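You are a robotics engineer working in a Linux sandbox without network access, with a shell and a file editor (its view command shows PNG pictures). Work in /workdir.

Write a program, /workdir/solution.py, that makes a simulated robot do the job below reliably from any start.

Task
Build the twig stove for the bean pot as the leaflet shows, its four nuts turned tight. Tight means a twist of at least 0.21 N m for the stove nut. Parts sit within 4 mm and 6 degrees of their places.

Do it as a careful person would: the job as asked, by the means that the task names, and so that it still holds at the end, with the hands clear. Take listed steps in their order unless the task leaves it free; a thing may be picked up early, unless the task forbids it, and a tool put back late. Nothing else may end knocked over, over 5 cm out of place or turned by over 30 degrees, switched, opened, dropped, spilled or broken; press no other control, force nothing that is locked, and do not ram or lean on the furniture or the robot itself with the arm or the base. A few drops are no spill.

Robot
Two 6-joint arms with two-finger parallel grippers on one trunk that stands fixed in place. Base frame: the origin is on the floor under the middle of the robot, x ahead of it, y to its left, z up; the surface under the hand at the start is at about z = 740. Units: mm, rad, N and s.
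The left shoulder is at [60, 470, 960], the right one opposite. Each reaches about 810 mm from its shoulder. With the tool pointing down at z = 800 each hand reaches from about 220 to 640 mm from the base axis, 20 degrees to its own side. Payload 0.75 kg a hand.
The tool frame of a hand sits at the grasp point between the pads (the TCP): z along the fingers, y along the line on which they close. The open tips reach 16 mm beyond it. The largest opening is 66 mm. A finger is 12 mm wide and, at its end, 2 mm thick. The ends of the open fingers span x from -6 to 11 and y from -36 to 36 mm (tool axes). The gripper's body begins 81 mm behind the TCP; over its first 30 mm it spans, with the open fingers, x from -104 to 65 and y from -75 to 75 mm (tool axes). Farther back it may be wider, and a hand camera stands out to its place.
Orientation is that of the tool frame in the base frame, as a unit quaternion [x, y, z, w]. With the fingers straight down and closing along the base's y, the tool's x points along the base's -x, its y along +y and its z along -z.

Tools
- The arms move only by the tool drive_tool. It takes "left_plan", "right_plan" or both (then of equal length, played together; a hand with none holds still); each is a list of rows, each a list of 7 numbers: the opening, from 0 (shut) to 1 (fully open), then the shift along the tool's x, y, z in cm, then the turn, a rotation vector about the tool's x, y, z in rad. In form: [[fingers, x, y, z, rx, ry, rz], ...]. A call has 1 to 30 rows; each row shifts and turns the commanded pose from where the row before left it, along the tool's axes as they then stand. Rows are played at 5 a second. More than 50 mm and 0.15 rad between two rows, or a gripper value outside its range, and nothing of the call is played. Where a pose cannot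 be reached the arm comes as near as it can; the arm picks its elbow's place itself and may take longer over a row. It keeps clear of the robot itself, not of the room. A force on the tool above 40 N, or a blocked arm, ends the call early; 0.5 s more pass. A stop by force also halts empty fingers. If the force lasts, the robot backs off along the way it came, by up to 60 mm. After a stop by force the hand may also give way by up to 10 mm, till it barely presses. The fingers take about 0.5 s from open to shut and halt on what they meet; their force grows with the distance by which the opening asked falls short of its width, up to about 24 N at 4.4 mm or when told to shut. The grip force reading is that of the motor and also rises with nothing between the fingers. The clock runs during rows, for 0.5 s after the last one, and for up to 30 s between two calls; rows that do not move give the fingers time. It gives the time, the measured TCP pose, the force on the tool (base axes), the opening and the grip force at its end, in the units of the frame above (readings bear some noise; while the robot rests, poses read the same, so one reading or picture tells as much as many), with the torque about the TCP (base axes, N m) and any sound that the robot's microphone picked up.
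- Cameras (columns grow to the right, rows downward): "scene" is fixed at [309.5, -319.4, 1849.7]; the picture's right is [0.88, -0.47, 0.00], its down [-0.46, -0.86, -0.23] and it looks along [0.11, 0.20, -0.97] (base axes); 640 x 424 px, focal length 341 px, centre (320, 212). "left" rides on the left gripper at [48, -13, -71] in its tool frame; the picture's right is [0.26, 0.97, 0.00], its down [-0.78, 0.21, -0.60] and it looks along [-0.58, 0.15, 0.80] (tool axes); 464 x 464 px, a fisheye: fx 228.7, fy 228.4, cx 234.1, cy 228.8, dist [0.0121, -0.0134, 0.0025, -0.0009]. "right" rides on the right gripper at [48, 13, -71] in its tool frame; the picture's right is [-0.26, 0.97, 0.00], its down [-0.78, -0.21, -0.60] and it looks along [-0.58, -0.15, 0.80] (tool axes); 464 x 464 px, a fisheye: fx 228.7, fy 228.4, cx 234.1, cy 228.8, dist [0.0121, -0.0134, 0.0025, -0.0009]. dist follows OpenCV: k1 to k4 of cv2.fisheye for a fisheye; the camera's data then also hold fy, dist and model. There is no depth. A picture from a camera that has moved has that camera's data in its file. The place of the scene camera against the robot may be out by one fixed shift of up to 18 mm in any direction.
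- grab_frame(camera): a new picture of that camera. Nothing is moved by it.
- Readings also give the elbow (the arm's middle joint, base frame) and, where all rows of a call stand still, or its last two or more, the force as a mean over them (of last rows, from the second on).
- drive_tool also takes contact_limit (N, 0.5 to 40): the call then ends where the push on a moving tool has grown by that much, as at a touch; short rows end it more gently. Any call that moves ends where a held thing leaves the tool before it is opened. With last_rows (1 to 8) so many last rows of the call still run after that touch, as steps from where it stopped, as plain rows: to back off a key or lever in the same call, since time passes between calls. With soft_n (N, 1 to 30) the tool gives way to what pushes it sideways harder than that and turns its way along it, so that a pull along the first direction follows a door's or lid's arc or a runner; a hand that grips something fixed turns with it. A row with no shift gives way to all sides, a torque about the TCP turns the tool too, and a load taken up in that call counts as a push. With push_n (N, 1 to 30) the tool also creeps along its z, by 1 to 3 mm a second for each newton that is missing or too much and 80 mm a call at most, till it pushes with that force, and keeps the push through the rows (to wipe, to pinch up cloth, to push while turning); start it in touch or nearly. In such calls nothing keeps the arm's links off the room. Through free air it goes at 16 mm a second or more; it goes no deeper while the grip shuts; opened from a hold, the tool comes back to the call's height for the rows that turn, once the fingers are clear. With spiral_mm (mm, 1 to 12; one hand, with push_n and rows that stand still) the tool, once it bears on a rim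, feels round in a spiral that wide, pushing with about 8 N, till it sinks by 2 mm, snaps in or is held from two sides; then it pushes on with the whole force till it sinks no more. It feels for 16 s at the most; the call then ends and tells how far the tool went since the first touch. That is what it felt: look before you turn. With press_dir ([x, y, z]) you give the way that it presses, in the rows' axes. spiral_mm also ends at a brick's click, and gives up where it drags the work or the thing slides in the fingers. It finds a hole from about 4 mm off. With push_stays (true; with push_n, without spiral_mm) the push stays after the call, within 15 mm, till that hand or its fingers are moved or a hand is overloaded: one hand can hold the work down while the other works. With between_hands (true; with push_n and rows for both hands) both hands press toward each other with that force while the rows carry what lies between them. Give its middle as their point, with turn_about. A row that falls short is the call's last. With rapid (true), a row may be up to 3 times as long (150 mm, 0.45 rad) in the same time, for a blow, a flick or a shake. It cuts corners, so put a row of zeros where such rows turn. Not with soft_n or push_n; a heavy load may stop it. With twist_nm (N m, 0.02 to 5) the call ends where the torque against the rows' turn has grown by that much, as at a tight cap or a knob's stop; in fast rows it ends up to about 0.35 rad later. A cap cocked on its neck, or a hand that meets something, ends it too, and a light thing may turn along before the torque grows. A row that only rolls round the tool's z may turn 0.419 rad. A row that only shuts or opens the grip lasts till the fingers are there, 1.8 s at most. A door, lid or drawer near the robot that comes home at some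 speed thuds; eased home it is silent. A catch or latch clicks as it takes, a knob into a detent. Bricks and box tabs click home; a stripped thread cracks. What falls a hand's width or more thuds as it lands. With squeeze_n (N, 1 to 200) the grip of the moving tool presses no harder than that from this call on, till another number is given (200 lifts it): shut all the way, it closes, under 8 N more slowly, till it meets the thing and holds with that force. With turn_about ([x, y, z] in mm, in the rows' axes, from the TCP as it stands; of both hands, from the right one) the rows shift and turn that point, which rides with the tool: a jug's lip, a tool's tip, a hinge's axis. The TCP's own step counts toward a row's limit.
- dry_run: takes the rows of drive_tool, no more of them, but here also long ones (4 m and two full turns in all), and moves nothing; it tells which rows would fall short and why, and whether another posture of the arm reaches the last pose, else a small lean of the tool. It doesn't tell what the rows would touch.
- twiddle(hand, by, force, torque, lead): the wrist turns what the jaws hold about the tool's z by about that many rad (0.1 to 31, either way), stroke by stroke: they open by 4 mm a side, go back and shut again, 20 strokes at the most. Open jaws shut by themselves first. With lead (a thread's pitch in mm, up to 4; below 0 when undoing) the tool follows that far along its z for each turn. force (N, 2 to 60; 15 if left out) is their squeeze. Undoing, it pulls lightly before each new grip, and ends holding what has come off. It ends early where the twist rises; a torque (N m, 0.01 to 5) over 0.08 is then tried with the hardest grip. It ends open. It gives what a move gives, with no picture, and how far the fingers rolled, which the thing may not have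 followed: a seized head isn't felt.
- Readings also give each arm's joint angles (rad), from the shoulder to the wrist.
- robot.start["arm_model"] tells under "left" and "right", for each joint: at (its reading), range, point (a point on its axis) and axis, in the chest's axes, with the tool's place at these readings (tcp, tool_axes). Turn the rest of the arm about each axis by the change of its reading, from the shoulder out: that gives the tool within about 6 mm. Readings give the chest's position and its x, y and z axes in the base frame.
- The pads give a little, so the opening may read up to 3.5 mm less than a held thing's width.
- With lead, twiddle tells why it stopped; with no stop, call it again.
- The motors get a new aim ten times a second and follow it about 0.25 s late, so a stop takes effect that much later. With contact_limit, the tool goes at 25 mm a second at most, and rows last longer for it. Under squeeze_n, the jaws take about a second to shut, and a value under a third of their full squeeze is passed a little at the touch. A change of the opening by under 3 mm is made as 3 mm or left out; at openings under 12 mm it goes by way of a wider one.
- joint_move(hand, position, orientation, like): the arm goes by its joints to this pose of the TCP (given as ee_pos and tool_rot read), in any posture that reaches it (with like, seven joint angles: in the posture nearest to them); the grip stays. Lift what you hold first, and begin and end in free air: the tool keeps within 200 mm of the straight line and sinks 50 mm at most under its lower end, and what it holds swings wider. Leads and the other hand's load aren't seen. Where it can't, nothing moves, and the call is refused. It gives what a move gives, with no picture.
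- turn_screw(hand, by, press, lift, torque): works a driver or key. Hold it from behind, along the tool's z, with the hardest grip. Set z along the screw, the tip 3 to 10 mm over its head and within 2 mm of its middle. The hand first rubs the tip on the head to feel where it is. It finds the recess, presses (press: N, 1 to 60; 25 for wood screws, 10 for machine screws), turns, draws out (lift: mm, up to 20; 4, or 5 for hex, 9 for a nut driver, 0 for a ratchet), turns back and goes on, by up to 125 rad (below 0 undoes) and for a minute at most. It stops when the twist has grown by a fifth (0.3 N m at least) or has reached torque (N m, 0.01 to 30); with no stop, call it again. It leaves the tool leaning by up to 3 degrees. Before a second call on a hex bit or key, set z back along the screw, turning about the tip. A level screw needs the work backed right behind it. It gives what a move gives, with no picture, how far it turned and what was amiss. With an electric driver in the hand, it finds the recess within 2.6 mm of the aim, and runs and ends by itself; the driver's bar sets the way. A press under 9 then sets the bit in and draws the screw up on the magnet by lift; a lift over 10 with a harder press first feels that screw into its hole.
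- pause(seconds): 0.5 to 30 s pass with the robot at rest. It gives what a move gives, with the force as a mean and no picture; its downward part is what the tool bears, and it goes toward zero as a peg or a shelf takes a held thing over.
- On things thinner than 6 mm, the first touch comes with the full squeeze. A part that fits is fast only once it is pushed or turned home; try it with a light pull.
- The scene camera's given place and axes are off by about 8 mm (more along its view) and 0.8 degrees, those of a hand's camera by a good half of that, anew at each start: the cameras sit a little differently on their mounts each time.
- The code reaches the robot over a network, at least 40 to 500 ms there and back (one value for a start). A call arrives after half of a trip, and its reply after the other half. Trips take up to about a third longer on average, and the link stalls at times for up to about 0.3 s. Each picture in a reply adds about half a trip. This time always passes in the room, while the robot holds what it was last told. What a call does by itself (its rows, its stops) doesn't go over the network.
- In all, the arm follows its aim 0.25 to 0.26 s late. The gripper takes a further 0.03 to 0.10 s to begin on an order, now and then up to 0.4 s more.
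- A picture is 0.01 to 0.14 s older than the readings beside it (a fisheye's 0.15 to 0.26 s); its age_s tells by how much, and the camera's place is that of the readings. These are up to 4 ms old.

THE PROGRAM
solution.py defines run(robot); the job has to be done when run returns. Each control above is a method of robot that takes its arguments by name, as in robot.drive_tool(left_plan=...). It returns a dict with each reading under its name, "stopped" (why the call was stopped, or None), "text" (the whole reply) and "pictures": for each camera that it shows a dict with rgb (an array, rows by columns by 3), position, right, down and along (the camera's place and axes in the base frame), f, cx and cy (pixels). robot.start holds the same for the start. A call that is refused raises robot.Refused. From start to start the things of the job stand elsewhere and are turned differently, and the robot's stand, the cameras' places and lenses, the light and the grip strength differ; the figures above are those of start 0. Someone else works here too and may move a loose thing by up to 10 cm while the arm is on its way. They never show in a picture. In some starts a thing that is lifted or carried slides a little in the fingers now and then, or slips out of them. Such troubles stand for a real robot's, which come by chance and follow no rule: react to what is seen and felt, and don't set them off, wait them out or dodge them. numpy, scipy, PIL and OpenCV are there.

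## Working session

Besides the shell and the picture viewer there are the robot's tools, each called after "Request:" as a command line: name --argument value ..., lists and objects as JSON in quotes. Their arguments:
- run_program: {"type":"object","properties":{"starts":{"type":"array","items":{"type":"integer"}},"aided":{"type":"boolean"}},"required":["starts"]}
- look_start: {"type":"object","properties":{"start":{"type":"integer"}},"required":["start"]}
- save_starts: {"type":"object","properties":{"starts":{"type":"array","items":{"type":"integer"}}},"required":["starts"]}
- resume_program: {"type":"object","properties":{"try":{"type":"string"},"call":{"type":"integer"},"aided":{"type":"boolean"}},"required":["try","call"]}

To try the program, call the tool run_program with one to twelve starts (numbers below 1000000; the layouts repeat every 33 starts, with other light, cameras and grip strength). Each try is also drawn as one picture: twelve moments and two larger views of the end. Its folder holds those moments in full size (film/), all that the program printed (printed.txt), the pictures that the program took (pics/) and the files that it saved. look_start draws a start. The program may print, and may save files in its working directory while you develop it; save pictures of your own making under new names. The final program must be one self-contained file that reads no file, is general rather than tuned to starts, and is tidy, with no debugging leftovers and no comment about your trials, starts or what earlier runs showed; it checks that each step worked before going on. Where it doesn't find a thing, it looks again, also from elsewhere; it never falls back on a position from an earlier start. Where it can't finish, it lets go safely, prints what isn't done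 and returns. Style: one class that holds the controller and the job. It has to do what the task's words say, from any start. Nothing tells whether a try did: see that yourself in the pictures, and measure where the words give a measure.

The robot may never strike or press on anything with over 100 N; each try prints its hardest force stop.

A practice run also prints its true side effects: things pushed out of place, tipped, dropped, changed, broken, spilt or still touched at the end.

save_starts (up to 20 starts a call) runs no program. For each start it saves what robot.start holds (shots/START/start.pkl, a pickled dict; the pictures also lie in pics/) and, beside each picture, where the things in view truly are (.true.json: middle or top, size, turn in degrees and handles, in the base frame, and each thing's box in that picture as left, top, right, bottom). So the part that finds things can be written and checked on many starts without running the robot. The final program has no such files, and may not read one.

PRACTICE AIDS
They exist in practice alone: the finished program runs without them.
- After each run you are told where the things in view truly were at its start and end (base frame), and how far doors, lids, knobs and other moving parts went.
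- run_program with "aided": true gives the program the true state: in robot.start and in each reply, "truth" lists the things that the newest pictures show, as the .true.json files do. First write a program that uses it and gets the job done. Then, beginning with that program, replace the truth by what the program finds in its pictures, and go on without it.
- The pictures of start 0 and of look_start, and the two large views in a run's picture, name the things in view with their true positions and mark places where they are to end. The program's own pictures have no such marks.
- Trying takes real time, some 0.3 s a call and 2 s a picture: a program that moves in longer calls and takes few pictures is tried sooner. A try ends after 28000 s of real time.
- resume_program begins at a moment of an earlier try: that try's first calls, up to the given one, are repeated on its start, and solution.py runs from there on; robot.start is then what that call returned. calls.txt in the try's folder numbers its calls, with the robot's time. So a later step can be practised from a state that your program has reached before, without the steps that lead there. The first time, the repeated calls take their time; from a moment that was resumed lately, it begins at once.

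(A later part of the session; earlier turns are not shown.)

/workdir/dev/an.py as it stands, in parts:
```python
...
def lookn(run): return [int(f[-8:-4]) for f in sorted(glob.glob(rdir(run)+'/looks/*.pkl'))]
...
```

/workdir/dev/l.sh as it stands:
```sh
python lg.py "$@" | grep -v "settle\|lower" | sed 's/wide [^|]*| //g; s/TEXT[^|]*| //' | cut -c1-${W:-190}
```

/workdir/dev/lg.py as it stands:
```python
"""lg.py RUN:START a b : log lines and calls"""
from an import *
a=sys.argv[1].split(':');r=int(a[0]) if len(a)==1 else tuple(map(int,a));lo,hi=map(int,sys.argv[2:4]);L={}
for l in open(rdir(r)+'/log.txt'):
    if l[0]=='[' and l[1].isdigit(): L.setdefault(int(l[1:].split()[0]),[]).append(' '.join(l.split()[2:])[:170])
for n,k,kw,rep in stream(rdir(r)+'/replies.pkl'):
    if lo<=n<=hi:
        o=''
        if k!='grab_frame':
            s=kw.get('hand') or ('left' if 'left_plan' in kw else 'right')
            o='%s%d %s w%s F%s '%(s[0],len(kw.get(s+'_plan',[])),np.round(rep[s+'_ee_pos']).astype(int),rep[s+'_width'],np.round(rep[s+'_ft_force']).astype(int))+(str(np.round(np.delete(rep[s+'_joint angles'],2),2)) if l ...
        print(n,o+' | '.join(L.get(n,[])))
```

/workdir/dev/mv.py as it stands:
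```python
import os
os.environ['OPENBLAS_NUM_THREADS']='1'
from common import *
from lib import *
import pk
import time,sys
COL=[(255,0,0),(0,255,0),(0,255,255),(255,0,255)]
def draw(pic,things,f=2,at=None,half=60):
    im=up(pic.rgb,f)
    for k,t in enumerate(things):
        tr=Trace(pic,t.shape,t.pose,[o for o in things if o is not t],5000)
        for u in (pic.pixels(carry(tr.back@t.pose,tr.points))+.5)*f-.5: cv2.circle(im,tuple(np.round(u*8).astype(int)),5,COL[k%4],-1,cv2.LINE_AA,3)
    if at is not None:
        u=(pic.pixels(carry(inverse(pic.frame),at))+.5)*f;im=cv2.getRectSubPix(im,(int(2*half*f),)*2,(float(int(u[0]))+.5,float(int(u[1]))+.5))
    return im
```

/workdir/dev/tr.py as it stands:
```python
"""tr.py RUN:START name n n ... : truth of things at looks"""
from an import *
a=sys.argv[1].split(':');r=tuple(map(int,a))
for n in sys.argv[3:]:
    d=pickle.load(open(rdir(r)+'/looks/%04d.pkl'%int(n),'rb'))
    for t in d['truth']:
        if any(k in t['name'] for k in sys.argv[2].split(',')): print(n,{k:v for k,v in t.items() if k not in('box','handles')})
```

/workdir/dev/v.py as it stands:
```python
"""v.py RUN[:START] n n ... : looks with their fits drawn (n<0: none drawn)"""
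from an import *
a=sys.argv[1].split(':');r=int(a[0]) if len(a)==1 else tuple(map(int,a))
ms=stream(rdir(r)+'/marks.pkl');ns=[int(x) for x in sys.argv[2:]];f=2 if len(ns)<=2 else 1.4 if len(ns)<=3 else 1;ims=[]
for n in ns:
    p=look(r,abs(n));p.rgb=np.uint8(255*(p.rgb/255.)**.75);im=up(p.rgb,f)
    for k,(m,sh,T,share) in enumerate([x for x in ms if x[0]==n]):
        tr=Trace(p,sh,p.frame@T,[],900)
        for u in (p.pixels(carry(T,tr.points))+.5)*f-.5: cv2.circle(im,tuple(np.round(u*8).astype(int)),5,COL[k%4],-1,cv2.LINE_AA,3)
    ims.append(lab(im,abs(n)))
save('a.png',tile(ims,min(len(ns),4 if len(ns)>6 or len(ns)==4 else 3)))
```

Request:
run_program --starts '[61,42,55,37,57,43]' --aided true

```text
start 61: the program ran to its end; ended at 1541 s after 657 calls; force stops 3, the hardest at 40 N; side effects: none; picture: runs/052_start61/film.png
truly, at the start (base frame, mm): stove base middle [558.0, 21.0, 821.0], turned -92.0 degrees; ash pan middle [621.0, 184.0, 763.0], turned -92.0 degrees; fire grate middle [496.0, 187.0, 766.0], turned -92.0 degrees; fire brick middle [598.0, -111.0, 795.0], turned -2.0 degrees; fire brick middle [596.0, -159.0, 795.0], turned -2.0 degrees; fire brick middle [595.0, -207.0, 795.0], turned -2.0 degrees; stove wall middle [585.0, -373.0, 801.0], turned -2.0 degrees; stove wall middle [586.0, -333.0, 801.0], turned -2.0 degrees; stove wall middle [587.0, -293.0, 801.0], turned -2.0 degrees; stove front middle [589.0, -253.0, 801.0], turned -2.0 degrees; stove top middle [591.0, 348.0, 771.0], turned -92.0 degrees; pot rest middle [516.0, -137.0, 774.0], turned -151.0 degrees; pot rest middle [396.0, -2.0, 774.0], turned -82.0 degrees; pot rest middle [666.0, -121.0, 774.0], turned 162.0 degrees; pot rest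 middle [471.0, -320.0, 774.0], turned 63.0 degrees; twig bar middle [521.0, -402.0, 770.0], turned -11.0 degrees
truly, at the end (base frame, mm): stove base middle [476.0, 43.0, 821.0], turned -88.0 degrees; ash pan middle [500.0, 44.0, 783.0], turned -88.0 degrees; fire grate middle [500.0, 44.0, 801.0], turned 92.0 degrees; fire brick middle [501.0, -15.0, 815.0], turned 2.0 degrees; fire brick middle [497.0, 102.0, 815.0], turned 1.0 degrees; fire brick middle [558.0, 46.0, 815.0], turned -88.0 degrees; stove wall middle [490.0, 110.0, 889.0], turned -174.0 degrees; stove wall middle [501.0, -31.0, 821.0], turned 2.0 degrees; stove front middle [588.0, -252.0, 801.0], turned -2.0 degrees; stove top middle [590.0, 348.0, 771.0], turned -92.0 degrees; pot rest middle [515.0, -137.0, 774.0], turned -151.0 degrees; pot rest middle [428.0, -211.0, 777.0], turned -12.0 degrees; pot rest middle [666.0, -120.0, 774.0], turned 162.0 degrees; pot rest middle [470.0, -320.0, 774.0], turned 63.0 degrees; twig bar middle [521.0, -401.0, 770.0], turned -11.0 degrees; stove nut middle [415.0, 435.0, 759.0], turned -2.0 degrees

start 42: the program ran to its end; ended at 2804 s after 1347 calls; force stops 1, the hardest at 40 N; side effects: none; picture: runs/052_start42/film.png
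truly, at the start (base frame, mm): stove base middle [519.0, -108.0, 821.0], turned -90.0 degrees; ash pan middle [564.0, 39.0, 763.0], turned -4.0 degrees; fire grate middle [452.0, 57.0, 766.0], turned -90.0 degrees; fire brick middle [562.0, -238.0, 795.0], turned 0.0 degrees; fire brick middle [562.0, -286.0, 795.0], turned 0.0 degrees; fire brick middle [562.0, -334.0, 795.0], turned 0.0 degrees; stove wall middle [557.0, -501.0, 801.0], turned 0.0 degrees; stove wall middle [557.0, -461.0, 801.0], turned 0.0 degrees; stove wall middle [557.0, -421.0, 801.0], turned 0.0 degrees; stove front middle [557.0, -381.0, 801.0], turned 0.0 degrees; stove top middle [542.0, 220.0, 771.0], turned -90.0 degrees; pot rest middle [465.0, -271.0, 774.0], turned 17.0 degrees; pot rest middle [326.0, -343.0, 774.0], turned 45.0 degrees; pot rest middle [447.0, -418.0, 774.0], turned -20.0 degrees; pot rest middle [323.0, -452.0, 774.0], turned 15.0 degrees; twig bar middle [360.0, -321.0, 770.0], turned 91.0 degrees
truly, at the end (base frame, mm): stove base middle [447.0, -19.0, 821.0], turned -112.0 degrees; ash pan middle [469.0, -29.0, 783.0], turned 68.0 degrees; fire grate middle [468.0, -30.0, 801.0], turned 68.0 degrees; fire brick middle [523.0, -49.0, 815.0], turned 68.0 degrees; fire brick middle [493.0, 27.0, 815.0], turned 157.0 degrees; stove wall middle [440.0, -97.0, 821.0], turned 158.0 degrees; stove wall middle [498.0, 42.0, 821.0], turned 158.0 degrees; stove wall middle [538.0, -55.0, 821.0], turned 68.0 degrees; stove front middle [399.0, 1.0, 821.0], turned 67.0 degrees; stove top middle [470.0, -29.0, 881.0], turned -112.0 degrees; pot rest middle [493.0, 27.0, 884.0], turned 174.0 degrees; pot rest middle [447.0, -84.0, 884.0], turned -13.0 degrees;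 pot rest middle [526.0, -52.0, 884.0], turned 31.0 degrees; pot rest middle [415.0, -5.0, 884.0], turned 83.0 degrees; twig bar middle [364.0, 15.0, 790.0], turned -112.0 degrees; stove nut middle [567.0, 13.0, 882.0], turned -61.0 degrees

start 55: the program ran to its end; ended at 1287 s after 651 calls; force stops 6, the hardest at 40 N; side effects: none; picture: runs/052_start55/film.png
truly, at the start (base frame, mm): stove base middle [462.0, -169.0, 821.0], turned -88.0 degrees; ash pan middle [514.0, -2.0, 763.0], turned -88.0 degrees; fire grate middle [278.0, -130.0, 762.0], turned -163.0 degrees; fire brick middle [511.0, -298.0, 795.0], turned 2.0 degrees; fire brick middle [512.0, -346.0, 795.0], turned 2.0 degrees; fire brick middle [514.0, -394.0, 795.0], turned 2.0 degrees; stove wall middle [516.0, -561.0, 801.0], turned 2.0 degrees; stove wall middle [514.0, -521.0, 801.0], turned 2.0 degrees; stove wall middle [513.0, -481.0, 801.0], turned 2.0 degrees; stove front middle [511.0, -441.0, 801.0], turned 2.0 degrees; stove top middle [473.0, 159.0, 771.0], turned -88.0 degrees; pot rest middle [315.0, -266.0, 774.0], turned 156.0 degrees; pot rest middle [301.0, -534.0, 774.0], turned 150.0 degrees; pot rest middle [604.0, -303.0, 762.0], turned -15.0 degrees; pot rest middle [302.0, -335.0, 774.0], turned -81.0 degrees; twig bar middle [305.0, -433.0, 770.0], turned -124.0 degrees
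truly, at the end (base frame, mm): stove base middle [390.0, -57.0, 821.0], turned -123.0 degrees; ash pan middle [409.0, -71.0, 783.0], turned -122.0 degrees; fire grate middle [410.0, -71.0, 801.0], turned 58.0 degrees; fire brick middle [442.0, -20.0, 815.0], turned -33.0 degrees; fire brick middle [379.0, -120.0, 815.0], turned 147.0 degrees; fire brick middle [459.0, -102.0, 815.0], turned 58.0 degrees; stove wall middle [369.0, -134.0, 821.0], turned 148.0 degrees; stove wall middle [450.0, -7.0, 821.0], turned 148.0 degrees; stove wall middle [472.0, -110.0, 821.0], turned 57.0 degrees; stove front middle [345.0, -30.0, 821.0], turned 57.0 degrees; stove top middle [528.0, -107.0, 832.0], turned -128.0 degrees; pot rest middle [315.0, -266.0, 774.0], turned 156.0 degrees; pot rest middle [300.0, -533.0, 774.0], turned 150.0 degrees; pot rest middle [604.0, -303.0, 762.0], turned -15.0 degrees; pot rest middle [302.0, -334.0, 774.0], turned -81.0 degrees; twig bar middle [304.0, -432.0, 770.0], turned -124.0 degrees

start 37: the program ran to its end; ended at 2119 s after 896 calls; force stops 0; side effects: none; picture: runs/052_start37/film.png
truly, at the start (base frame, mm): stove base middle [419.0, -108.0, 821.0], turned -90.0 degrees; ash pan middle [477.0, 57.0, 763.0], turned -90.0 degrees; fire grate middle [352.0, 57.0, 766.0], turned -90.0 degrees; fire brick middle [462.0, -238.0, 795.0], turned 0.0 degrees; fire brick middle [462.0, -286.0, 795.0], turned 0.0 degrees; fire brick middle [462.0, -334.0, 795.0], turned 0.0 degrees; stove wall middle [457.0, -501.0, 801.0], turned 0.0 degrees; stove wall middle [457.0, -461.0, 801.0], turned 0.0 degrees; stove wall middle [457.0, -421.0, 801.0], turned 0.0 degrees; stove front middle [457.0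, -381.0, 801.0], turned 0.0 degrees; stove top middle [442.0, 220.0, 771.0], turned -90.0 degrees; pot rest middle [329.0, -506.0, 774.0], turned 131.0 degrees; pot rest middle [387.0, -296.0, 774.0], turned 177.0 degrees; pot rest middle [347.0, -366.0, 774.0], turned -167.0 degrees; pot rest middle [208.0, -193.0, 762.0], turned -162.0 degrees; twig bar middle [253.0, -233.0, 770.0], turned -63.0 degrees
truly, at the end (base frame, mm): stove base middle [347.0, -100.0, 821.0], turned -87.0 degrees; ash pan middle [371.0, -98.0, 783.0], turned -88.0 degrees; fire grate middle [372.0, -97.0, 801.0], turned 92.0 degrees; fire brick middle [429.0, -96.0, 815.0], turned -87.0 degrees; stove wall middle [375.0, -174.0, 821.0], turned -177.0 degrees; stove wall middle [445.0, -94.0, 821.0], turned -87.0 degrees; stove front middle [296.0, -101.0, 821.0], turned 93.0 degrees; stove top middle [371.0, -99.0, 881.0], turned -87.0 degrees; pot rest middle [329.0, -505.0, 774.0], turned 131.0 degrees; pot rest middle [387.0, -295.0, 774.0], turned 177.0 degrees; pot rest middle [347.0, -365.0, 774.0], turned -167.0 degrees; pot rest middle [297.0, -343.0, 777.0], turned -68.0 degrees; twig bar middle [253.0, -232.0, 770.0], turned -63.0 degrees; stove nut middle [442.0, -20.0, 882.0], turned -12.0 degrees; stove nut middle [292.0, -27.0, 882.0], turned 117.0 degrees; stove nut middle [299.0, -177.0, 882.0], turned 77.0 degrees
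too many setbacks

start 57: the program ran to its end; ended at 831 s after 388 calls; force stops 0; side effects: stove wall0 is still touched; picture: runs/052_start57/film.png
truly, at the start (base frame, mm): stove base middle [419.0, -95.0, 821.0], turned -90.0 degrees; ash pan middle [478.0, 70.0, 763.0], turned -90.0 degrees; fire grate middle [353.0, 70.0, 766.0], turned -90.0 degrees; fire brick middle [463.0, -225.0, 795.0], turned 0.0 degrees; fire brick middle [463.0, -273.0, 795.0], turned 0.0 degrees; fire brick middle [463.0, -321.0, 795.0], turned 0.0 degrees; stove wall middle [459.0, -488.0, 801.0], turned 0.0 degrees; stove wall middle [459.0, -448.0, 801.0], turned 0.0 degrees; stove wall middle [459.0, -408.0, 801.0], turned 0.0 degrees; stove front middle [458.0, -368.0, 801.0], turned 0.0 degrees; stove top middle [442.0, 233.0, 771.0], turned -90.0 degrees; pot rest middle [263.0, -155.0, 774.0], turned -165.0 degrees; pot rest middle [252.0, -422.0, 774.0], turned 135.0 degrees; pot rest middle [210.0, -196.0, 762.0], turned 43.0 degrees; pot rest middle [380.0, -563.0, 762.0], turned -13.0 degrees; twig bar middle [341.0, -347.0, 770.0], turned -107.0 degrees
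truly, at the end (base frame, mm): stove base middle [374.0, -87.0, 821.0], turned -87.0 degrees; ash pan middle [398.0, -84.0, 783.0], turned 93.0 degrees; fire grate middle [399.0, -84.0, 801.0], turned -87.0 degrees; fire brick middle [401.0, -144.0, 815.0], turned -177.0 degrees; fire brick middle [456.0, -83.0, 815.0], turned -87.0 degrees; fire brick middle [393.0, -26.0, 815.0], turned -175.0 degrees; stove wall middle [460.0, -488.0, 801.0], turned 0.0 degrees; stove wall middle [459.0, -446.0, 801.0], turned 0.0 degrees; stove wall middle [459.0, -406.0, 801.0], turned 0.0 degrees; stove front middle [459.0, -367.0, 801.0], turned 0.0 degrees; stove top middle [442.0, 233.0, 771.0], turned -90.0 degrees; pot rest middle [299.0, -279.0, 777.0], turned -167.0 degrees; pot rest middle [252.0, -422.0, 774.0], turned 135.0 degrees; pot rest middle [210.0, -196.0, 762.0], turned 43.0 degrees; pot rest middle [380.0, -563.0, 762.0], turned -13.0 degrees; twig bar middle [341.0, -347.0, 770.0], turned -107.0 degrees
too many setbacks

start 43: the program ran to its end; ended at 2217 s after 1095 calls; force stops 0; side effects: none; picture: runs/052_start43/film.png
truly, at the start (base frame, mm): stove base middle [400.0, -96.0, 821.0], turned 92.0 degrees; ash pan middle [477.0, 57.0, 763.0], turned -90.0 degrees; fire grate middle [352.0, 57.0, 766.0], turned -90.0 degrees; fire brick middle [462.0, -238.0, 795.0], turned 0.0 degrees; fire brick middle [462.0, -286.0, 795.0], turned 0.0 degrees; fire brick middle [462.0, -334.0, 795.0], turned 0.0 degrees; stove wall middle [457.0, -501.0, 801.0], turned 0.0 degrees; stove wall middle [457.0, -461.0, 801.0], turned 0.0 degrees; stove wall middle [457.0, -421.0, 801.0], turned 0.0 degrees; stove front middle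 [457.0, -381.0, 801.0], turned 0.0 degrees; stove top middle [442.0, 220.0, 771.0], turned -90.0 degrees; pot rest middle [328.0, -479.0, 774.0], turned 89.0 degrees; pot rest middle [389.0, -227.0, 774.0], turned 63.0 degrees; pot rest middle [259.0, -88.0, 774.0], turned -7.0 degrees; pot rest middle [395.0, -529.0, 774.0], turned -67.0 degrees; twig bar middle [259.0, -461.0, 770.0], turned 28.0 degrees
truly, at the end (base frame, mm): stove base middle [340.0, -92.0, 821.0], turned 89.0 degrees; ash pan middle [318.0, -92.0, 783.0], turned -90.0 degrees; fire grate middle [317.0, -91.0, 801.0], turned -90.0 degrees; fire brick middle [316.0, -151.0, 815.0], turned 0.0 degrees; fire brick middle [317.0, -33.0, 815.0], turned 0.0 degrees; stove wall middle [316.0, -167.0, 821.0], turned 0.0 degrees; stove front middle [391.0, -92.0, 821.0], turned 89.0 degrees; stove top middle [317.0, -92.0, 881.0], turned 89.0 degrees; pot rest middle [378.0, -94.0, 884.0], turned 49.0 degrees; pot rest middle [257.0, -91.0, 884.0], turned 24.0 degrees; pot rest middle [319.0, -31.0, 884.0], turned 81.0 degrees; pot rest middle [316.0, -145.0, 884.0], turned 77.0 degrees; twig bar middle [429.0, -93.0, 790.0], turned 89.0 degrees; stove nut middle [243.0, -16.0, 882.0], turned -99.0 degrees; stove nut middle [241.0, -166.0, 882.0], turned 5.0 degrees; stove nut middle [391.0, -168.0, 882.0], turned 117.0 degrees
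```

```bash
cd /workdir/dev; cat > sb.sh <<'E'
# sb.sh RUN : setbacks of each start, compact
for d in /workdir/runs/0$1_start${2:-*}; do echo "== ${d##*_}: $(awk '/\* move/{m=$5" "$6} /\* haul/{m="haul"} /SETBACK/{s=$0; sub(/^[^S]*SETBACK /,"",s); sub(/stopped in row [0-9]* /,"",s); sub(/; the commanded.*/,"",s); sub(/ on the tool passed.*/,"",s); gsub(/the |stove /,"",s); print $1"]",m":",s}' $d/log.txt | sed 's/stove //' | tr '\n' '|') fitted $(grep -c 'CHECKPOINT fitted' $d/log.txt)/19"; done
E
sh sb.sh 52; for s in 42 37 43; do grep wrench ../runs/052_start$s/log.txt | awk '{printf "%s %s %s %s %s|",$1,substr($5,1,1),$6,$7,$9}'; echo; done
```

```text
== start37: [77] pot rest: (right hand): arm was blocked|[97] haul: (right hand): arm was blocked|[117] haul: a pose was out of reach|[136] haul: a pose was out of reach|[145] nut: no hand can take nut to its place|[157] nut: no hand can take nut to its place|[530] nut: nut binds before it is down|[574] nut: nut does not get tight|[619] nut: nut does not get tight|[664] nut: nut does not get tight|[696] nut: nut binds before it is down|[741] nut: nut does not get tight|[896] nut: nut has moved| fitted 13/19
== start42: [205] nut: (right hand): force|[226] haul: (right hand): arm was blocked|[272] nut: (left hand): held thing left tool|[397] fire brick: hand has met something|[935] nut: nut does not get tight|[985] nut: nut does not get tight|[1033] nut: nut does not get tight|[1080] nut: nut does not get tight|[1131] nut: nut does not get tight| fitted 19/19
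== start43: [104] pot rest: (right hand): arm was blocked|[122] haul: (right hand): arm was blocked|[470] nut: (left hand): held thing left tool|[622] nut: nut does not get tight|[667] nut: nut does not get tight|[713] nut: nut does not get tight|[756] nut: nut does not get tight|[800] nut: nut does not get tight|[843] nut: nut does not get tight|[886] nut: nut does not get tight| fitted 19/19
== start55: [146] nut: (right hand): force|[147] nut: (right hand): held thing left tool|[168] haul: (left hand): held thing left tool|[441] top: (left hand): force|[445] top: (left hand): force|[449] top: (left hand): force|[453] top: (left hand): force|[502] top: (left hand): arm was blocked (hand on something outside)|[531] top: (right hand): force|[587] top: no top was found|[650] top: no top was found| fitted 9/19
== start57: [46] nut: nut can't be put down as it is held|[54] haul: nut can't be put down as it is held|[57] haul: nut can't be put down as it is held|[60] haul: nut can't be put down as it is held|[63] haul: nut can't be put down as it is held|[66] haul: nut can't be put down as it is held|[69] haul: nut can't be put down as it is held|[72] haul: nut can't be put down as it is held|[76] haul: nut can't be put down as it is held|[189] pot rest: (right hand): arm was blocked|[209] haul: (right hand): arm was blocked|[315] wall: wall can't be put down as it is held|[388] wall: wall does not go into its place| fitted 5/19
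== start61: [109] pot rest: (left hand): arm was blocked|[374] wall: wall is not where it was|[389] wall: wall is not where it was|[432] wall: no hand can take wall to its place|[452] wall: wall is not where it was|[469] wall: wall is not where it was|[605] wall: wall does not sit in hand as it did|[609] wall: (left hand): force|[650] wall: (left hand): force|[650] wall: wall can't be put down as it is held| fitted 6/19
[756 l 0.07 0.03 33.2|[762 l -0.06 0.24 33.0|[829 l 0.02 0.12 33.2|[832 l 0.02 0.05 33.7|[838 l 0.01 0.17 33.1|[841 l 0.07 0.12 33.1|[844 l 0.0 0.27 33.2|[907 r 0.03 0.06 33.0|[913 r 0.03 0.1 33.1|[919 r 0.01 0.12 33.3|[922 r -0.02 0.1 33.4|[928 r 0.01 0.1 32.9|[934 r 0.02 0.06 33.1|[957 r -0.02 0.12 33.1|[960 r 0.02 0.05 33.0|[966 r 0.02 0.04 32.8|[972 r 0.02 0.08 33.3|[978 r -0.02 0.05 33.1|[984 r 0.03 0.04 32.9|[1005 r -0.04 0.09 32.9|[1011 r 0.01 0.05 32.8|[1017 r 0.0 0.03 32.9|[1023 r 0.02 0.02 33.0|[1029 r 0.03 -0.04 33.1|[1052 r 0.02 -0.04 33.0|[1058 r 0.04 -0.05 33.3|[1064 r 0.01 -0.01 33.4|[1070 r 0.03 -0.01 30.2|[1076 r -0.02 -0.03 32.9|[1103 r 0.03 -0.02 32.9|[1109 r 0.0 -0.06 33.1|[1115 r 0.03 -0.06 32.9|[1121 r 0.03 -0.05 33.4|[1127 r 0.0 0.02 31.5|[1152 r -0.01 0.36 33.7|[1217 r 0.05 0.22 32.8|[1220 r 0.04 0.36 32.8|
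[478 r 0.0 0.39 32.7|[527 r -0.01 0.24 32.9|[549 r -0.01 0.19 33.2|[552 r -0.02 0.18 33.1|[555 r 0.01 0.14 32.8|[558 r 0.0 0.19 33.0|[561 r 0.03 0.17 33.4|[564 r 0.05 0.12 32.9|[567 r 0.04 0.09 32.9|[573 r 0.03 0.11 32.8|[594 r 0.02 0.12 33.3|[597 r -0.01 0.14 32.1|[600 r -0.01 0.12 33.0|[603 r 0.0 0.12 33.3|[606 r 0.07 0.1 33.0|[612 r 0.03 0.09 32.7|[618 r 0.01 0.09 32.9|[639 r 0.03 0.13 32.8|[642 r -0.03 0.15 32.7|[645 r -0.04 0.18 32.8|[648 r 0.0 -0.01 33.3|[654 r -0.01 0.1 30.8|[660 r 0.04 0.06 32.5|[684 r 0.07 0.19 33.1|[687 r -0.01 0.23 33.2|[690 r 0.04 0.22 32.6|[693 r -0.03 0.26 33.1|[716 r 0.05 0.07 30.9|[722 r 0.02 -0.07 32.8|[728 r 0.03 0.03 32.7|[734 r 0.0 0.14 33.0|[737 r 0.06 0.05 33.4|[837 r -0.04 0.26 32.9|[890 r 0.01 0.45 33.5|
[450 l 0.01 -0.01 25.6|[456 l 0.0 -0.06 25.5|[462 l 0.04 -0.05 26.2|[468 l 0.03 -0.05 26.4|[489 l 0.02 0.23 25.8|[492 l -0.02 0.3 25.9|[548 r -0.02 0.43 25.9|[597 r 0.02 0.01 25.4|[603 r 0.0 0.05 25.9|[609 r -0.01 0.04 25.2|[615 r 0.01 0.05 26.1|[621 r 0.01 -0.02 25.9|[642 r -0.01 0.03 26.2|[648 r -0.02 0.07 25.3|[654 r 0.02 0.09 25.9|[660 r -0.02 0.08 26.4|[666 r -0.06 0.09 26.4|[685 r -0.02 0.06 26.4|[691 r 0.04 0.05 25.8|[697 r 0.0 0.05 26.4|[703 r 0.0 0.11 26.0|[709 r -0.02 0.08 25.8|[731 r -0.04 0.11 26.1|[737 r -0.01 0.07 25.9|[743 r 0.0 0.07 26.0|[749 r 0.0 0.11 26.4|[755 r 0.0 0.12 25.7|[775 r 0.05 -0.07 25.9|[781 r 0.03 0.05 25.9|[787 r 0.0 0.11 26.3|[793 r -0.03 0.11 26.0|[799 r 0.01 0.08 26.3|[818 r -0.03 0.09 26.1|[824 r -0.03 0.11 26.0|[830 r 0.0 0.04 26.0|[836 r 0.0 0.11 25.8|[842 r -0.02 0.18 26.3|[861 r 0.01 0.05 26.4|[867 r 0.01 0.09 26.3|[873 r 0.02 0.2 26.2|[876 r 0.03 0.16 26.1|[879 r 0.01 0.2 25.8|[882 r 0.02 0.23 26.4|[885 r 0.03 0.19 25.9|[902 r -0.03 0.28 25.8|[961 r -0.02 0.4 25.7|
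```

```bash
cd /workdir/dev; W=210 sh l.sh 52:55 425 456; grep -E "^\[(52[5-9]|530|69[4-6]) " ../runs/052_start37/log.txt | grep seated; python v.py 52:55 $(python -c "
from an import *
print(*[n for n in lookn((52,55)) if 425<n<460][-3:])")
```

```text
429 hold 3.8 0.82 1540 0.04 [-1.6 -0.1 0.1 7.7 4.9 3.5] | drift 0.0 0.0 0.0 [ 0. 0. 0. 0. -0. 0.] | drift 0.67 1494.09 2.13 [ 0.4 2.5 0.4 -0.1 0.2 -0.1] | in 0 11.21 2.34 [-0.24 0.68 0.44]
430 l5 [399 -36 897] w3.8 F[ 0  0 -5] TEXT stops so far: 1, the hardest at 40 N
434 l29 [399 -36 899] w3.8 F[-5  9 -8] rubbed [ 0.48 -0.06 -7.12] [-5.2 9.3 -8.1]
435 hold 3.8 0.79 1520 0.11 [-1.4 -0.1 0.5 8.5 4.6 4. ] | drift 0.0 0.0 0.0 [ 0. 0. 0. 0. -0. 0.] | drift 0.65 1578.73 11.22 [ 0.6 6.6 0.8 -0.1 0.4 -0.1] | down 0 4.55 5.48 [-0.81 0.43 0.6 ]
440 hold 4.8 0.79 1566 2.4 [-1.8 -0.4 1.9 13.4 5.6 3.7] | drift 0.0 0.0 0.0 [ 0. 0. 0. 0. -0. 0.] | drift 0.65 1727.12 4.14 [ 0.4 3.3 1. -0.1 0.4 -0. ]
441 l6 [398 -35 911] w4.0 F[ -2   3 -10] SETBACK stopped in row 5 (left hand): the force on the tool passed its limit at 40 N (the readings are from after the stop); the commanded pose is now the measured one
442 l3 [398 -35 911] w4.0 F[-1  3 -9] TEXT stops so far: 2, the hardest at 40 N
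443 l9 [386 -47 955] w7.8 F[ -2  -1 -18] TEXT stops so far: 2, the hardest at 40 N
444 l0 [389 -46 954] w7.5 F[ 15 -30 -10] TEXT stops so far: 2, the hardest at 40 N
445 l30 [417   1 933] w3.8 F[-6  9 -8] SETBACK stopped in row 6 (left hand): the force on the tool passed its limit at 40 N (the readings are from after the stop); the commanded pose is now the measured one
446 l3 [416   0 933] w3.8 F[-6  8 -7] TEXT stops so far: 3, the hardest at 40 N
447 l9 [417  -2 973] w3.8 F[ -9  14 -11] TEXT stops so far: 3, the hardest at 40 N
448 l0 [416   1 975] w3.8 F[ -2   4 -10] TEXT stops so far: 3, the hardest at 40 N
449 l28 [438  42 951] w4.2 F[-7  8 -8] SETBACK stopped in row 5 (left hand): the force on the tool passed its limit at 40 N (the readings are from after the stop); the commanded pose is now the measured one
450 l3 [435  39 953] w4.5 F[-10  12  -9] TEXT stops so far: 4, the hardest at 40 N
451 l9 [438  38 980] w5.0 F[-11  14 -11] TEXT stops so far: 4, the hardest at 40 N
452 l0 [437  42 995] w5.0 F[ -7  10 -10] put 0.64
453 l9 [432  21 959] w0.0 F[-5  6 -3] SETBACK stopped in row 4 (left hand): the force on the tool passed its limit at 40 N (the readings are from after the stop); the commanded pose is now the measured one
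454 l3 [434  23 962] w0.0 F[-6  8 -3] TEXT stops so far: 5, the hardest at 40 N
455 l1 [434  23 957] w14.0 F[-2  4  1] TEXT stops so far: 5, the hardest at 40 N
456 l9 [430  28 979] w14.0 F[ 6 -6 -2] TEXT stops so far: 5, the hardest at 40 N
[530 1136] * seated stove nut 0.72 16.3 [-1.3  0.6  3.3  9.7  7.1 -0.6]
[696 1569] * seated stove nut 0.68 0.87 [ 0.8 -0.4  2.2 -0.4  1.4  0.2]
```

View /workdir/runs/052_start55/film.png

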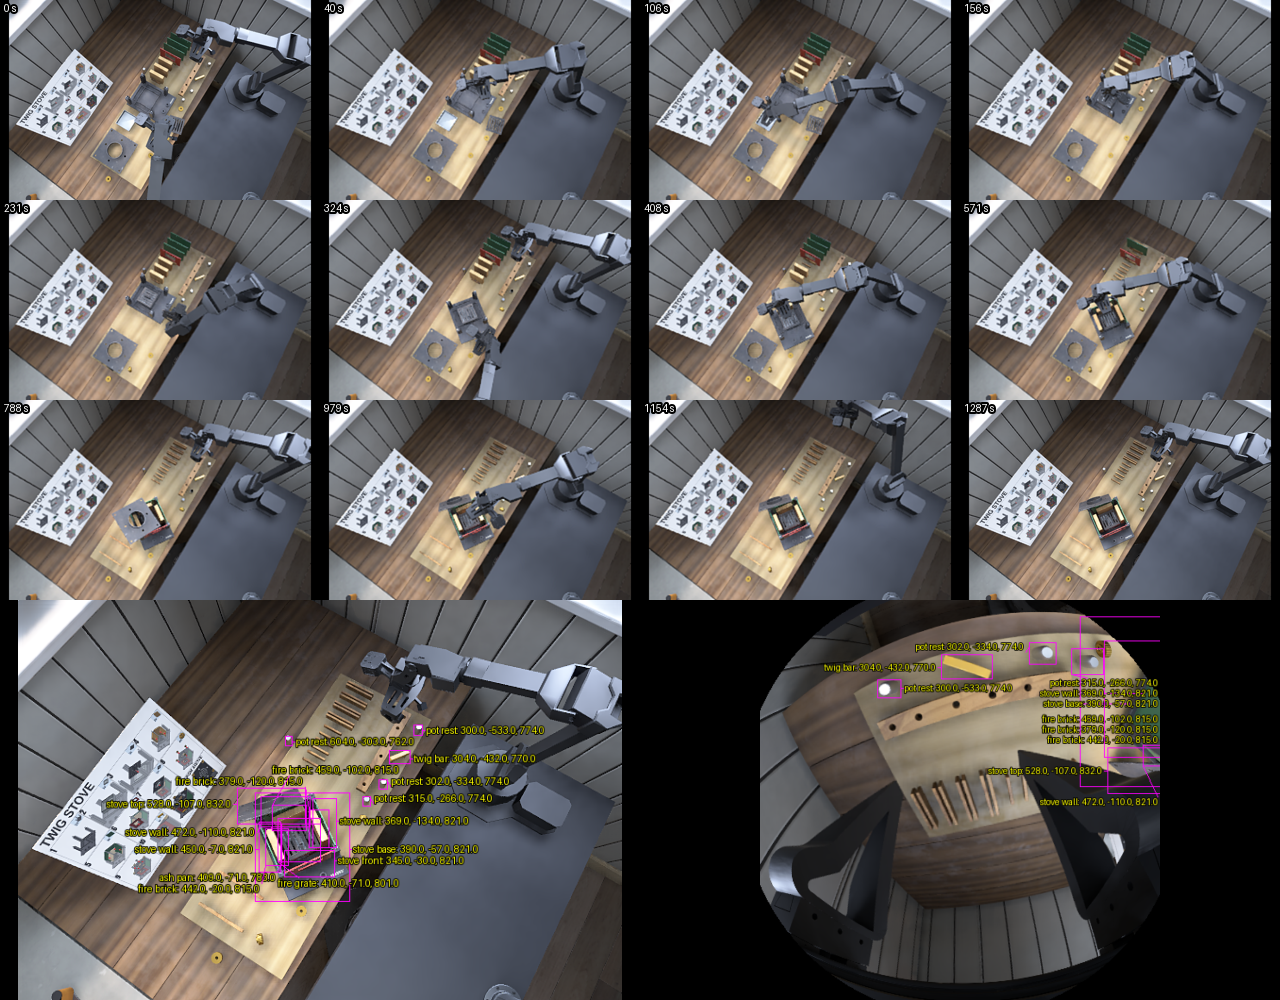

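```bash
cd /workdir/dev; W=200 sh l.sh 52:61 325 412 | grep -E "move|again|SETB|found|inserted|seated|gripped|put " | sed 's/drift[^|]*|//g; s/TEXT[^|]*//'; echo;  W=200 sh l.sh 52:57 300 325| sed 's/TEXT[^|]*//'; python v.py 52:61 374 389 452
```

```text
325  * seated stove wall 0.83 1.32 [-1.1 -0.5 1. 0. -0.1 -0.2] | CHECKPOINT fitted stove wall | * move stove wall 5.48 right 6
327  again stove wall 0.82 627.63 17.04 [-0.3 4.8 0.1 1.1 -0. -0.2]
330 r1 [ 576 -330  846] w2.7 F[1 1 6] gripped 2.7 2.6
332 hold 2.7 0.83 573 0.18 [ 0.9 -0. -2.8 0.2 0.8 0.1] | put 5.06
368 hold 2.8 0.32 325 6.52 [-13.1 0.9 11. 0.3 -18.6 0.2] |  down 1 3.15 5.63 [1.25 1.38 2.19] | * inserted stove wall 1 3.15 5.63
371  * seated stove wall 0.42 19.7 [-0.5 3.5 1.2 1.2 -0.1 1.6] | * move stove wall 1.81 left 1
374  again stove wall 0.4 465.44 2.6 [ 1.9 -0.8 0. 0.7 0. 1. ] | SETBACK the stove wall is not where it was
387  * found stove wall 0.27 757.35 [ 9.6 -8.4 -9.4 -1.5 -0.6 18.8] | in seat 0.0 0.0 0.0 | * search 0 [] [] | * move stove wall 2.19 left 1
389  again stove wall 0.14 765.67 1.53 [ 0.8 1.1 0. 0.7 0. -0.5] | SETBACK the stove wall is not where it was
397  * found stove wall 0.19 1335.23 [-5.7 3.2 5.3 -0.8 -1.9 -3. ] | in seat 0.0 0.0 0.0 | * search 0 ['stove wall'] [[223.0, -241.0, 789.0], [286.0

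302 hold 17.7 0.8 536 5.67 [ 1.2 -0. 1.4 -1.4 -1.8 -0.4] | drift 0.61 1493.18 3.21 [ 0.8 0.9 1.4 -0.1 -0.6 0.1] | in 0 -0.58 0.81 [ 0.17 -0.24 -0.09] | * inserted fire brick 0 -0.58 0.81
303 r1 [ 396 -149  858] w28.7 F[1 2 3] 
304 r9 [ 398 -149  898] w28.7 F[ 0  0 -6] 
305 drift 0.64 2444.18 2.78 [ 0.4 0.4 0.9 -0.1 -0.6 0.2] | * seated fire brick 0.88 3.48 [-0.1 0.6 -0.8 0.1 0.8 -0.1] | CHECKPOINT fitted fire brick | * move stove wall 1.5 right 1
306 r30 [ 464 -485  897] w18.7 F[10 -1 -1] 
307 r2 [ 462 -486  878] w18.7 F[2 0 4] 
308 drift 0.61 1217.14 8.14 [-0.3 -0.8 -5.2 0.1 -0.6 0.1] | again stove wall 0.86 601.53 24.46 [ 6.4 -3.7 0.1 -2.9 0. -0.6]
313 r1 [ 468 -484  844] w2.7 F[4 1 0] gripped 2.7 2.6
314 r11 [ 468 -483  884] w2.7 F[ 2  0 -8] 
315 hold 2.7 0.8 651 11.56 [ 6.8 -0.1 -5.8 -0.3 -0.8 -0. ] | put inf | SETBACK the stove wall can't be put down as it is held
316 r3 [ 467 -482  883] w2.7 F[3 1 0] 
317 r9 [ 467 -482  918] w2.7 F[ 1 -1 -9] 
318 r0 [ 468 -482  919] w2.7 F[ 3  0 -7] put 4.49
319 r3 [ 468 -486  876] w2.7 F[1 0 1] CHECKPOINT hover | joints [-0.07 0.33 1.76 0.08 1.09 0.01]
320 hold 2.7 0.85 654 0.28 [ 7.5 -0.2 -5.4 -0. -0.9 -0. ] | drift 0.7 979.59 4.48 [ -1.2 -2. -18. -0.7 -0.1 0.2]
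324 hold 2.7 0.81 653 0.39 [ 7.1 -0.2 -5.2 0.1 -0.5 0.1] | drift 0.75 934.83 5.54 [ -2.1 -2.2 -22.4 -1.3 -0.3 0.2]
```

View /workdir/view/a.png

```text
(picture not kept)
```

```bash
cd /workdir/dev; W=220 sh l.sh 52:61 333 368 | sed 's/TEXT[^|]*//'; python v.py 52:61 $(python -c "
from an import *
print(*[n for n in lookn((52,61)) if 333<n<369][1:7])")
```

```text
333 r30 [ 546 -145 1012] w2.7 F[-11  -6  -5] 
334 r29 [429  35 975] w2.7 F[15 16 -2] CHECKPOINT hover | joints [0.83 0.73 0.83 0.39 1.19 2.34]
335 hold 2.7 0.75 571 0.39 [ 1.7 0. -2.1 0.2 -0.6 -0.1] | drift 0.61 1131.86 5.4 [-3.2 2.2 -0.2 0.8 0.2 0.4]
339 hold 2.7 0.72 564 0.14 [ 1.8 0. -1.9 0.1 -0.7 -0.2] | drift 0.61 1014.85 3.54 [-3.1 1.8 -0.3 0.5 0.1 0.3]
346 r29 [429  31 965] w2.7 F[ 9  8 -1] rubbed [-1.75 1.84 -4.62] [ 9. 8.5 -1.1]
347 hold 2.7 0.75 551 6.13 [ 2.3 -0.2 0.3 0.7 3. -0.3] | drift 0.62 1189.44 4.17 [-3. 2.1 0.4 0.6 0.1 0.3] | in 0 95.85 5.35 [-3.45 -0.18 -0.07]
348 r20 [432  37 915] w3.8 F[-1 -4 21] 
350 r30 [424  37 915] w2.8 F[14 18 -1] rubbed [ 3.37 -5.61 -7.74] [14.2 18.5 -1.3]
351 hold 2.8 0.5 360 13.07 [-1.4 2.4 7.4 4. -2.5 -0.1] | drift 0.55 1584.95 5.14 [-3.3 1.3 0.6 0.5 0.5 0.6] | down 0 38.89 6.66 [ 4.99 -1.67 -2.36]
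356 hold 2.7 0.39 465 27.85 [ -4.3 0. 10.1 2.4 -14.9 1.3] | drift 0.55 1002.94 6.7 [-1.4 3.3 0.9 0.9 -0.2 0.4]
363 hold 2.7 0.55 263 11.25 [-11.3 2.4 10.3 3.7 -17.7 -0.5] | drift 0.48 987.25 4.44 [-3.5 2.5 1.4 0.6 0.4 0.5] | in 1 88.27 12.19 [ 2.97 0.46 -1.75]
364 r19 [425  30 898] w2.8 F[ 0 -2  2] 
368 hold 2.8 0.32 325 6.52 [-13.1 0.9 11. 0.3 -18.6 0.2] | drift 0.58 1368.11 4.24 [-2.9 3.1 0.9 0.7 0.3 0.4] | down 1 3.15 5.63 [1.25 1.38 2.19] | * inserted stove wall 1 3.15 5.63
```

View /workdir/view/a.png

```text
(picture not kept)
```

```bash
cd /workdir/dev; python v.py 52:57 308 320; grep -E "^\[(308|320|324) " ../runs/052_start57/log.txt | cut -c1-120; python tr.py 52:57 "stove wall" 308 | cut -c1-150; W=200 sh l.sh 52:57 38 54| sed 's/TEXT[^|]*//'
```

```text
[308 703] drift 0.61 1217.14 8.14 [-0.3 -0.8 -5.2  0.1 -0.6  0.1]
[308 703] again stove wall 0.86 601.53 24.46 [ 6.4 -3.7  0.1 -2.9  0.  -0.6]
[320 724] hold 2.7 0.85 654 0.28 [ 7.5 -0.2 -5.4 -0.  -0.9 -0. ]
[320 724]     wide 0.48 0.7 [ -1.2  -2.  -18.   -0.7  -0.1   0.2]
[320 724] drift 0.7 979.59 4.48 [ -1.2  -2.  -18.   -0.7  -0.1   0.2]
[324 730] hold 2.7 0.81 653 0.39 [ 7.1 -0.2 -5.2  0.1 -0.5  0.1]
[324 730]     wide 0.65 0.75 [ -2.1  -2.2 -22.4  -1.3  -0.3   0.2]
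[324 730] drift 0.75 934.83 5.54 [ -2.1  -2.2 -22.4  -1.3  -0.3   0.2]
308 {'name': 'stove wall', 'centre': [458.0, -487.0, 801.0], 'size': [134.0, 3.0, 99.0], 'yaw': 0.0, 'tilt': 3, 'foot_top_z': [752.0, 851.0]}
308 {'name': 'stove wall', 'centre': [458.0, -447.0, 801.0], 'size': [134.0, 3.0, 99.0], 'yaw': 0.0, 'tilt': 3, 'foot_top_z': [752.0, 851.0]}
308 {'name': 'stove wall', 'centre': [458.0, -407.0, 801.0], 'size': [134.0, 3.0, 99.0], 'yaw': 0.0, 'tilt': 3, 'foot_top_z': [752.0, 851.0]}
38 
39 r14 [ 356 -456  964] w66.0 F[8 0 1] CHECKPOINT surveyed | * calibrated 37 [ 4 5 10] | * search 0 [] [] | CHECKPOINT searched | * haul [-47. 17. 0.] 6.22 1 [-113. 21. 28.] [396.9 -80.7 -1.3] | * mov
40 r23 [275 -59 800] w45.0 F[0 2 2] 
41 drift 0.91 426.47 2.68 [-0.1 -2.3 -1.1 -0.2 -0.3 0.2] | again stove nut 0.81 222.0 0.93 [ 0.5 -1.3 1.8 0.1 0.2 0. ]
44 r1 [276 -60 776] w27.0 F[4 8 8] gripped 27.0 27
45 r8 [275 -60 799] w27.0 F[ 0 -1 -4] 
46 hold 27.0 0.78 238 6.84 [-0.1 -0.4 1.2 -1.2 1.2 -0.7] | put inf | SETBACK the stove nut can't be put down as it is held
47 r3 [275 -60 800] w27.0 F[ -6 -13   2] 
48 r9 [276 -59 837] w27.0 F[ 3  6 -5] 
49 r0 [276 -59 838] w27.0 F[ 5  9 -4] 
50 r23 [ 349 -449  964] w27.0 F[9 0 1] 
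51 l18 [405 -17 991] w66.0 F[-7  9 -1] 
52 drift 0.82 1018.01 4.31 [-5.4 -1.3 -0.3 -0.1 0.1 -0.4]
53 l9 [337 -38 977] w66.0 F[  6 -11   0] 
54 drift 0.82 548.28 1.19 [-1.6 -0.3 -1.7 0. 0. 0.1] | * base 0.66 7426.6 [ 0.2 0.8 0.4 -0. 0.3 -0.1] | * haul [-49. 9. 0.] 5.53 1 [-113. 21. 28.] [395.8 -83.7 0.9] | put inf | SETBACK the stove nut c
```

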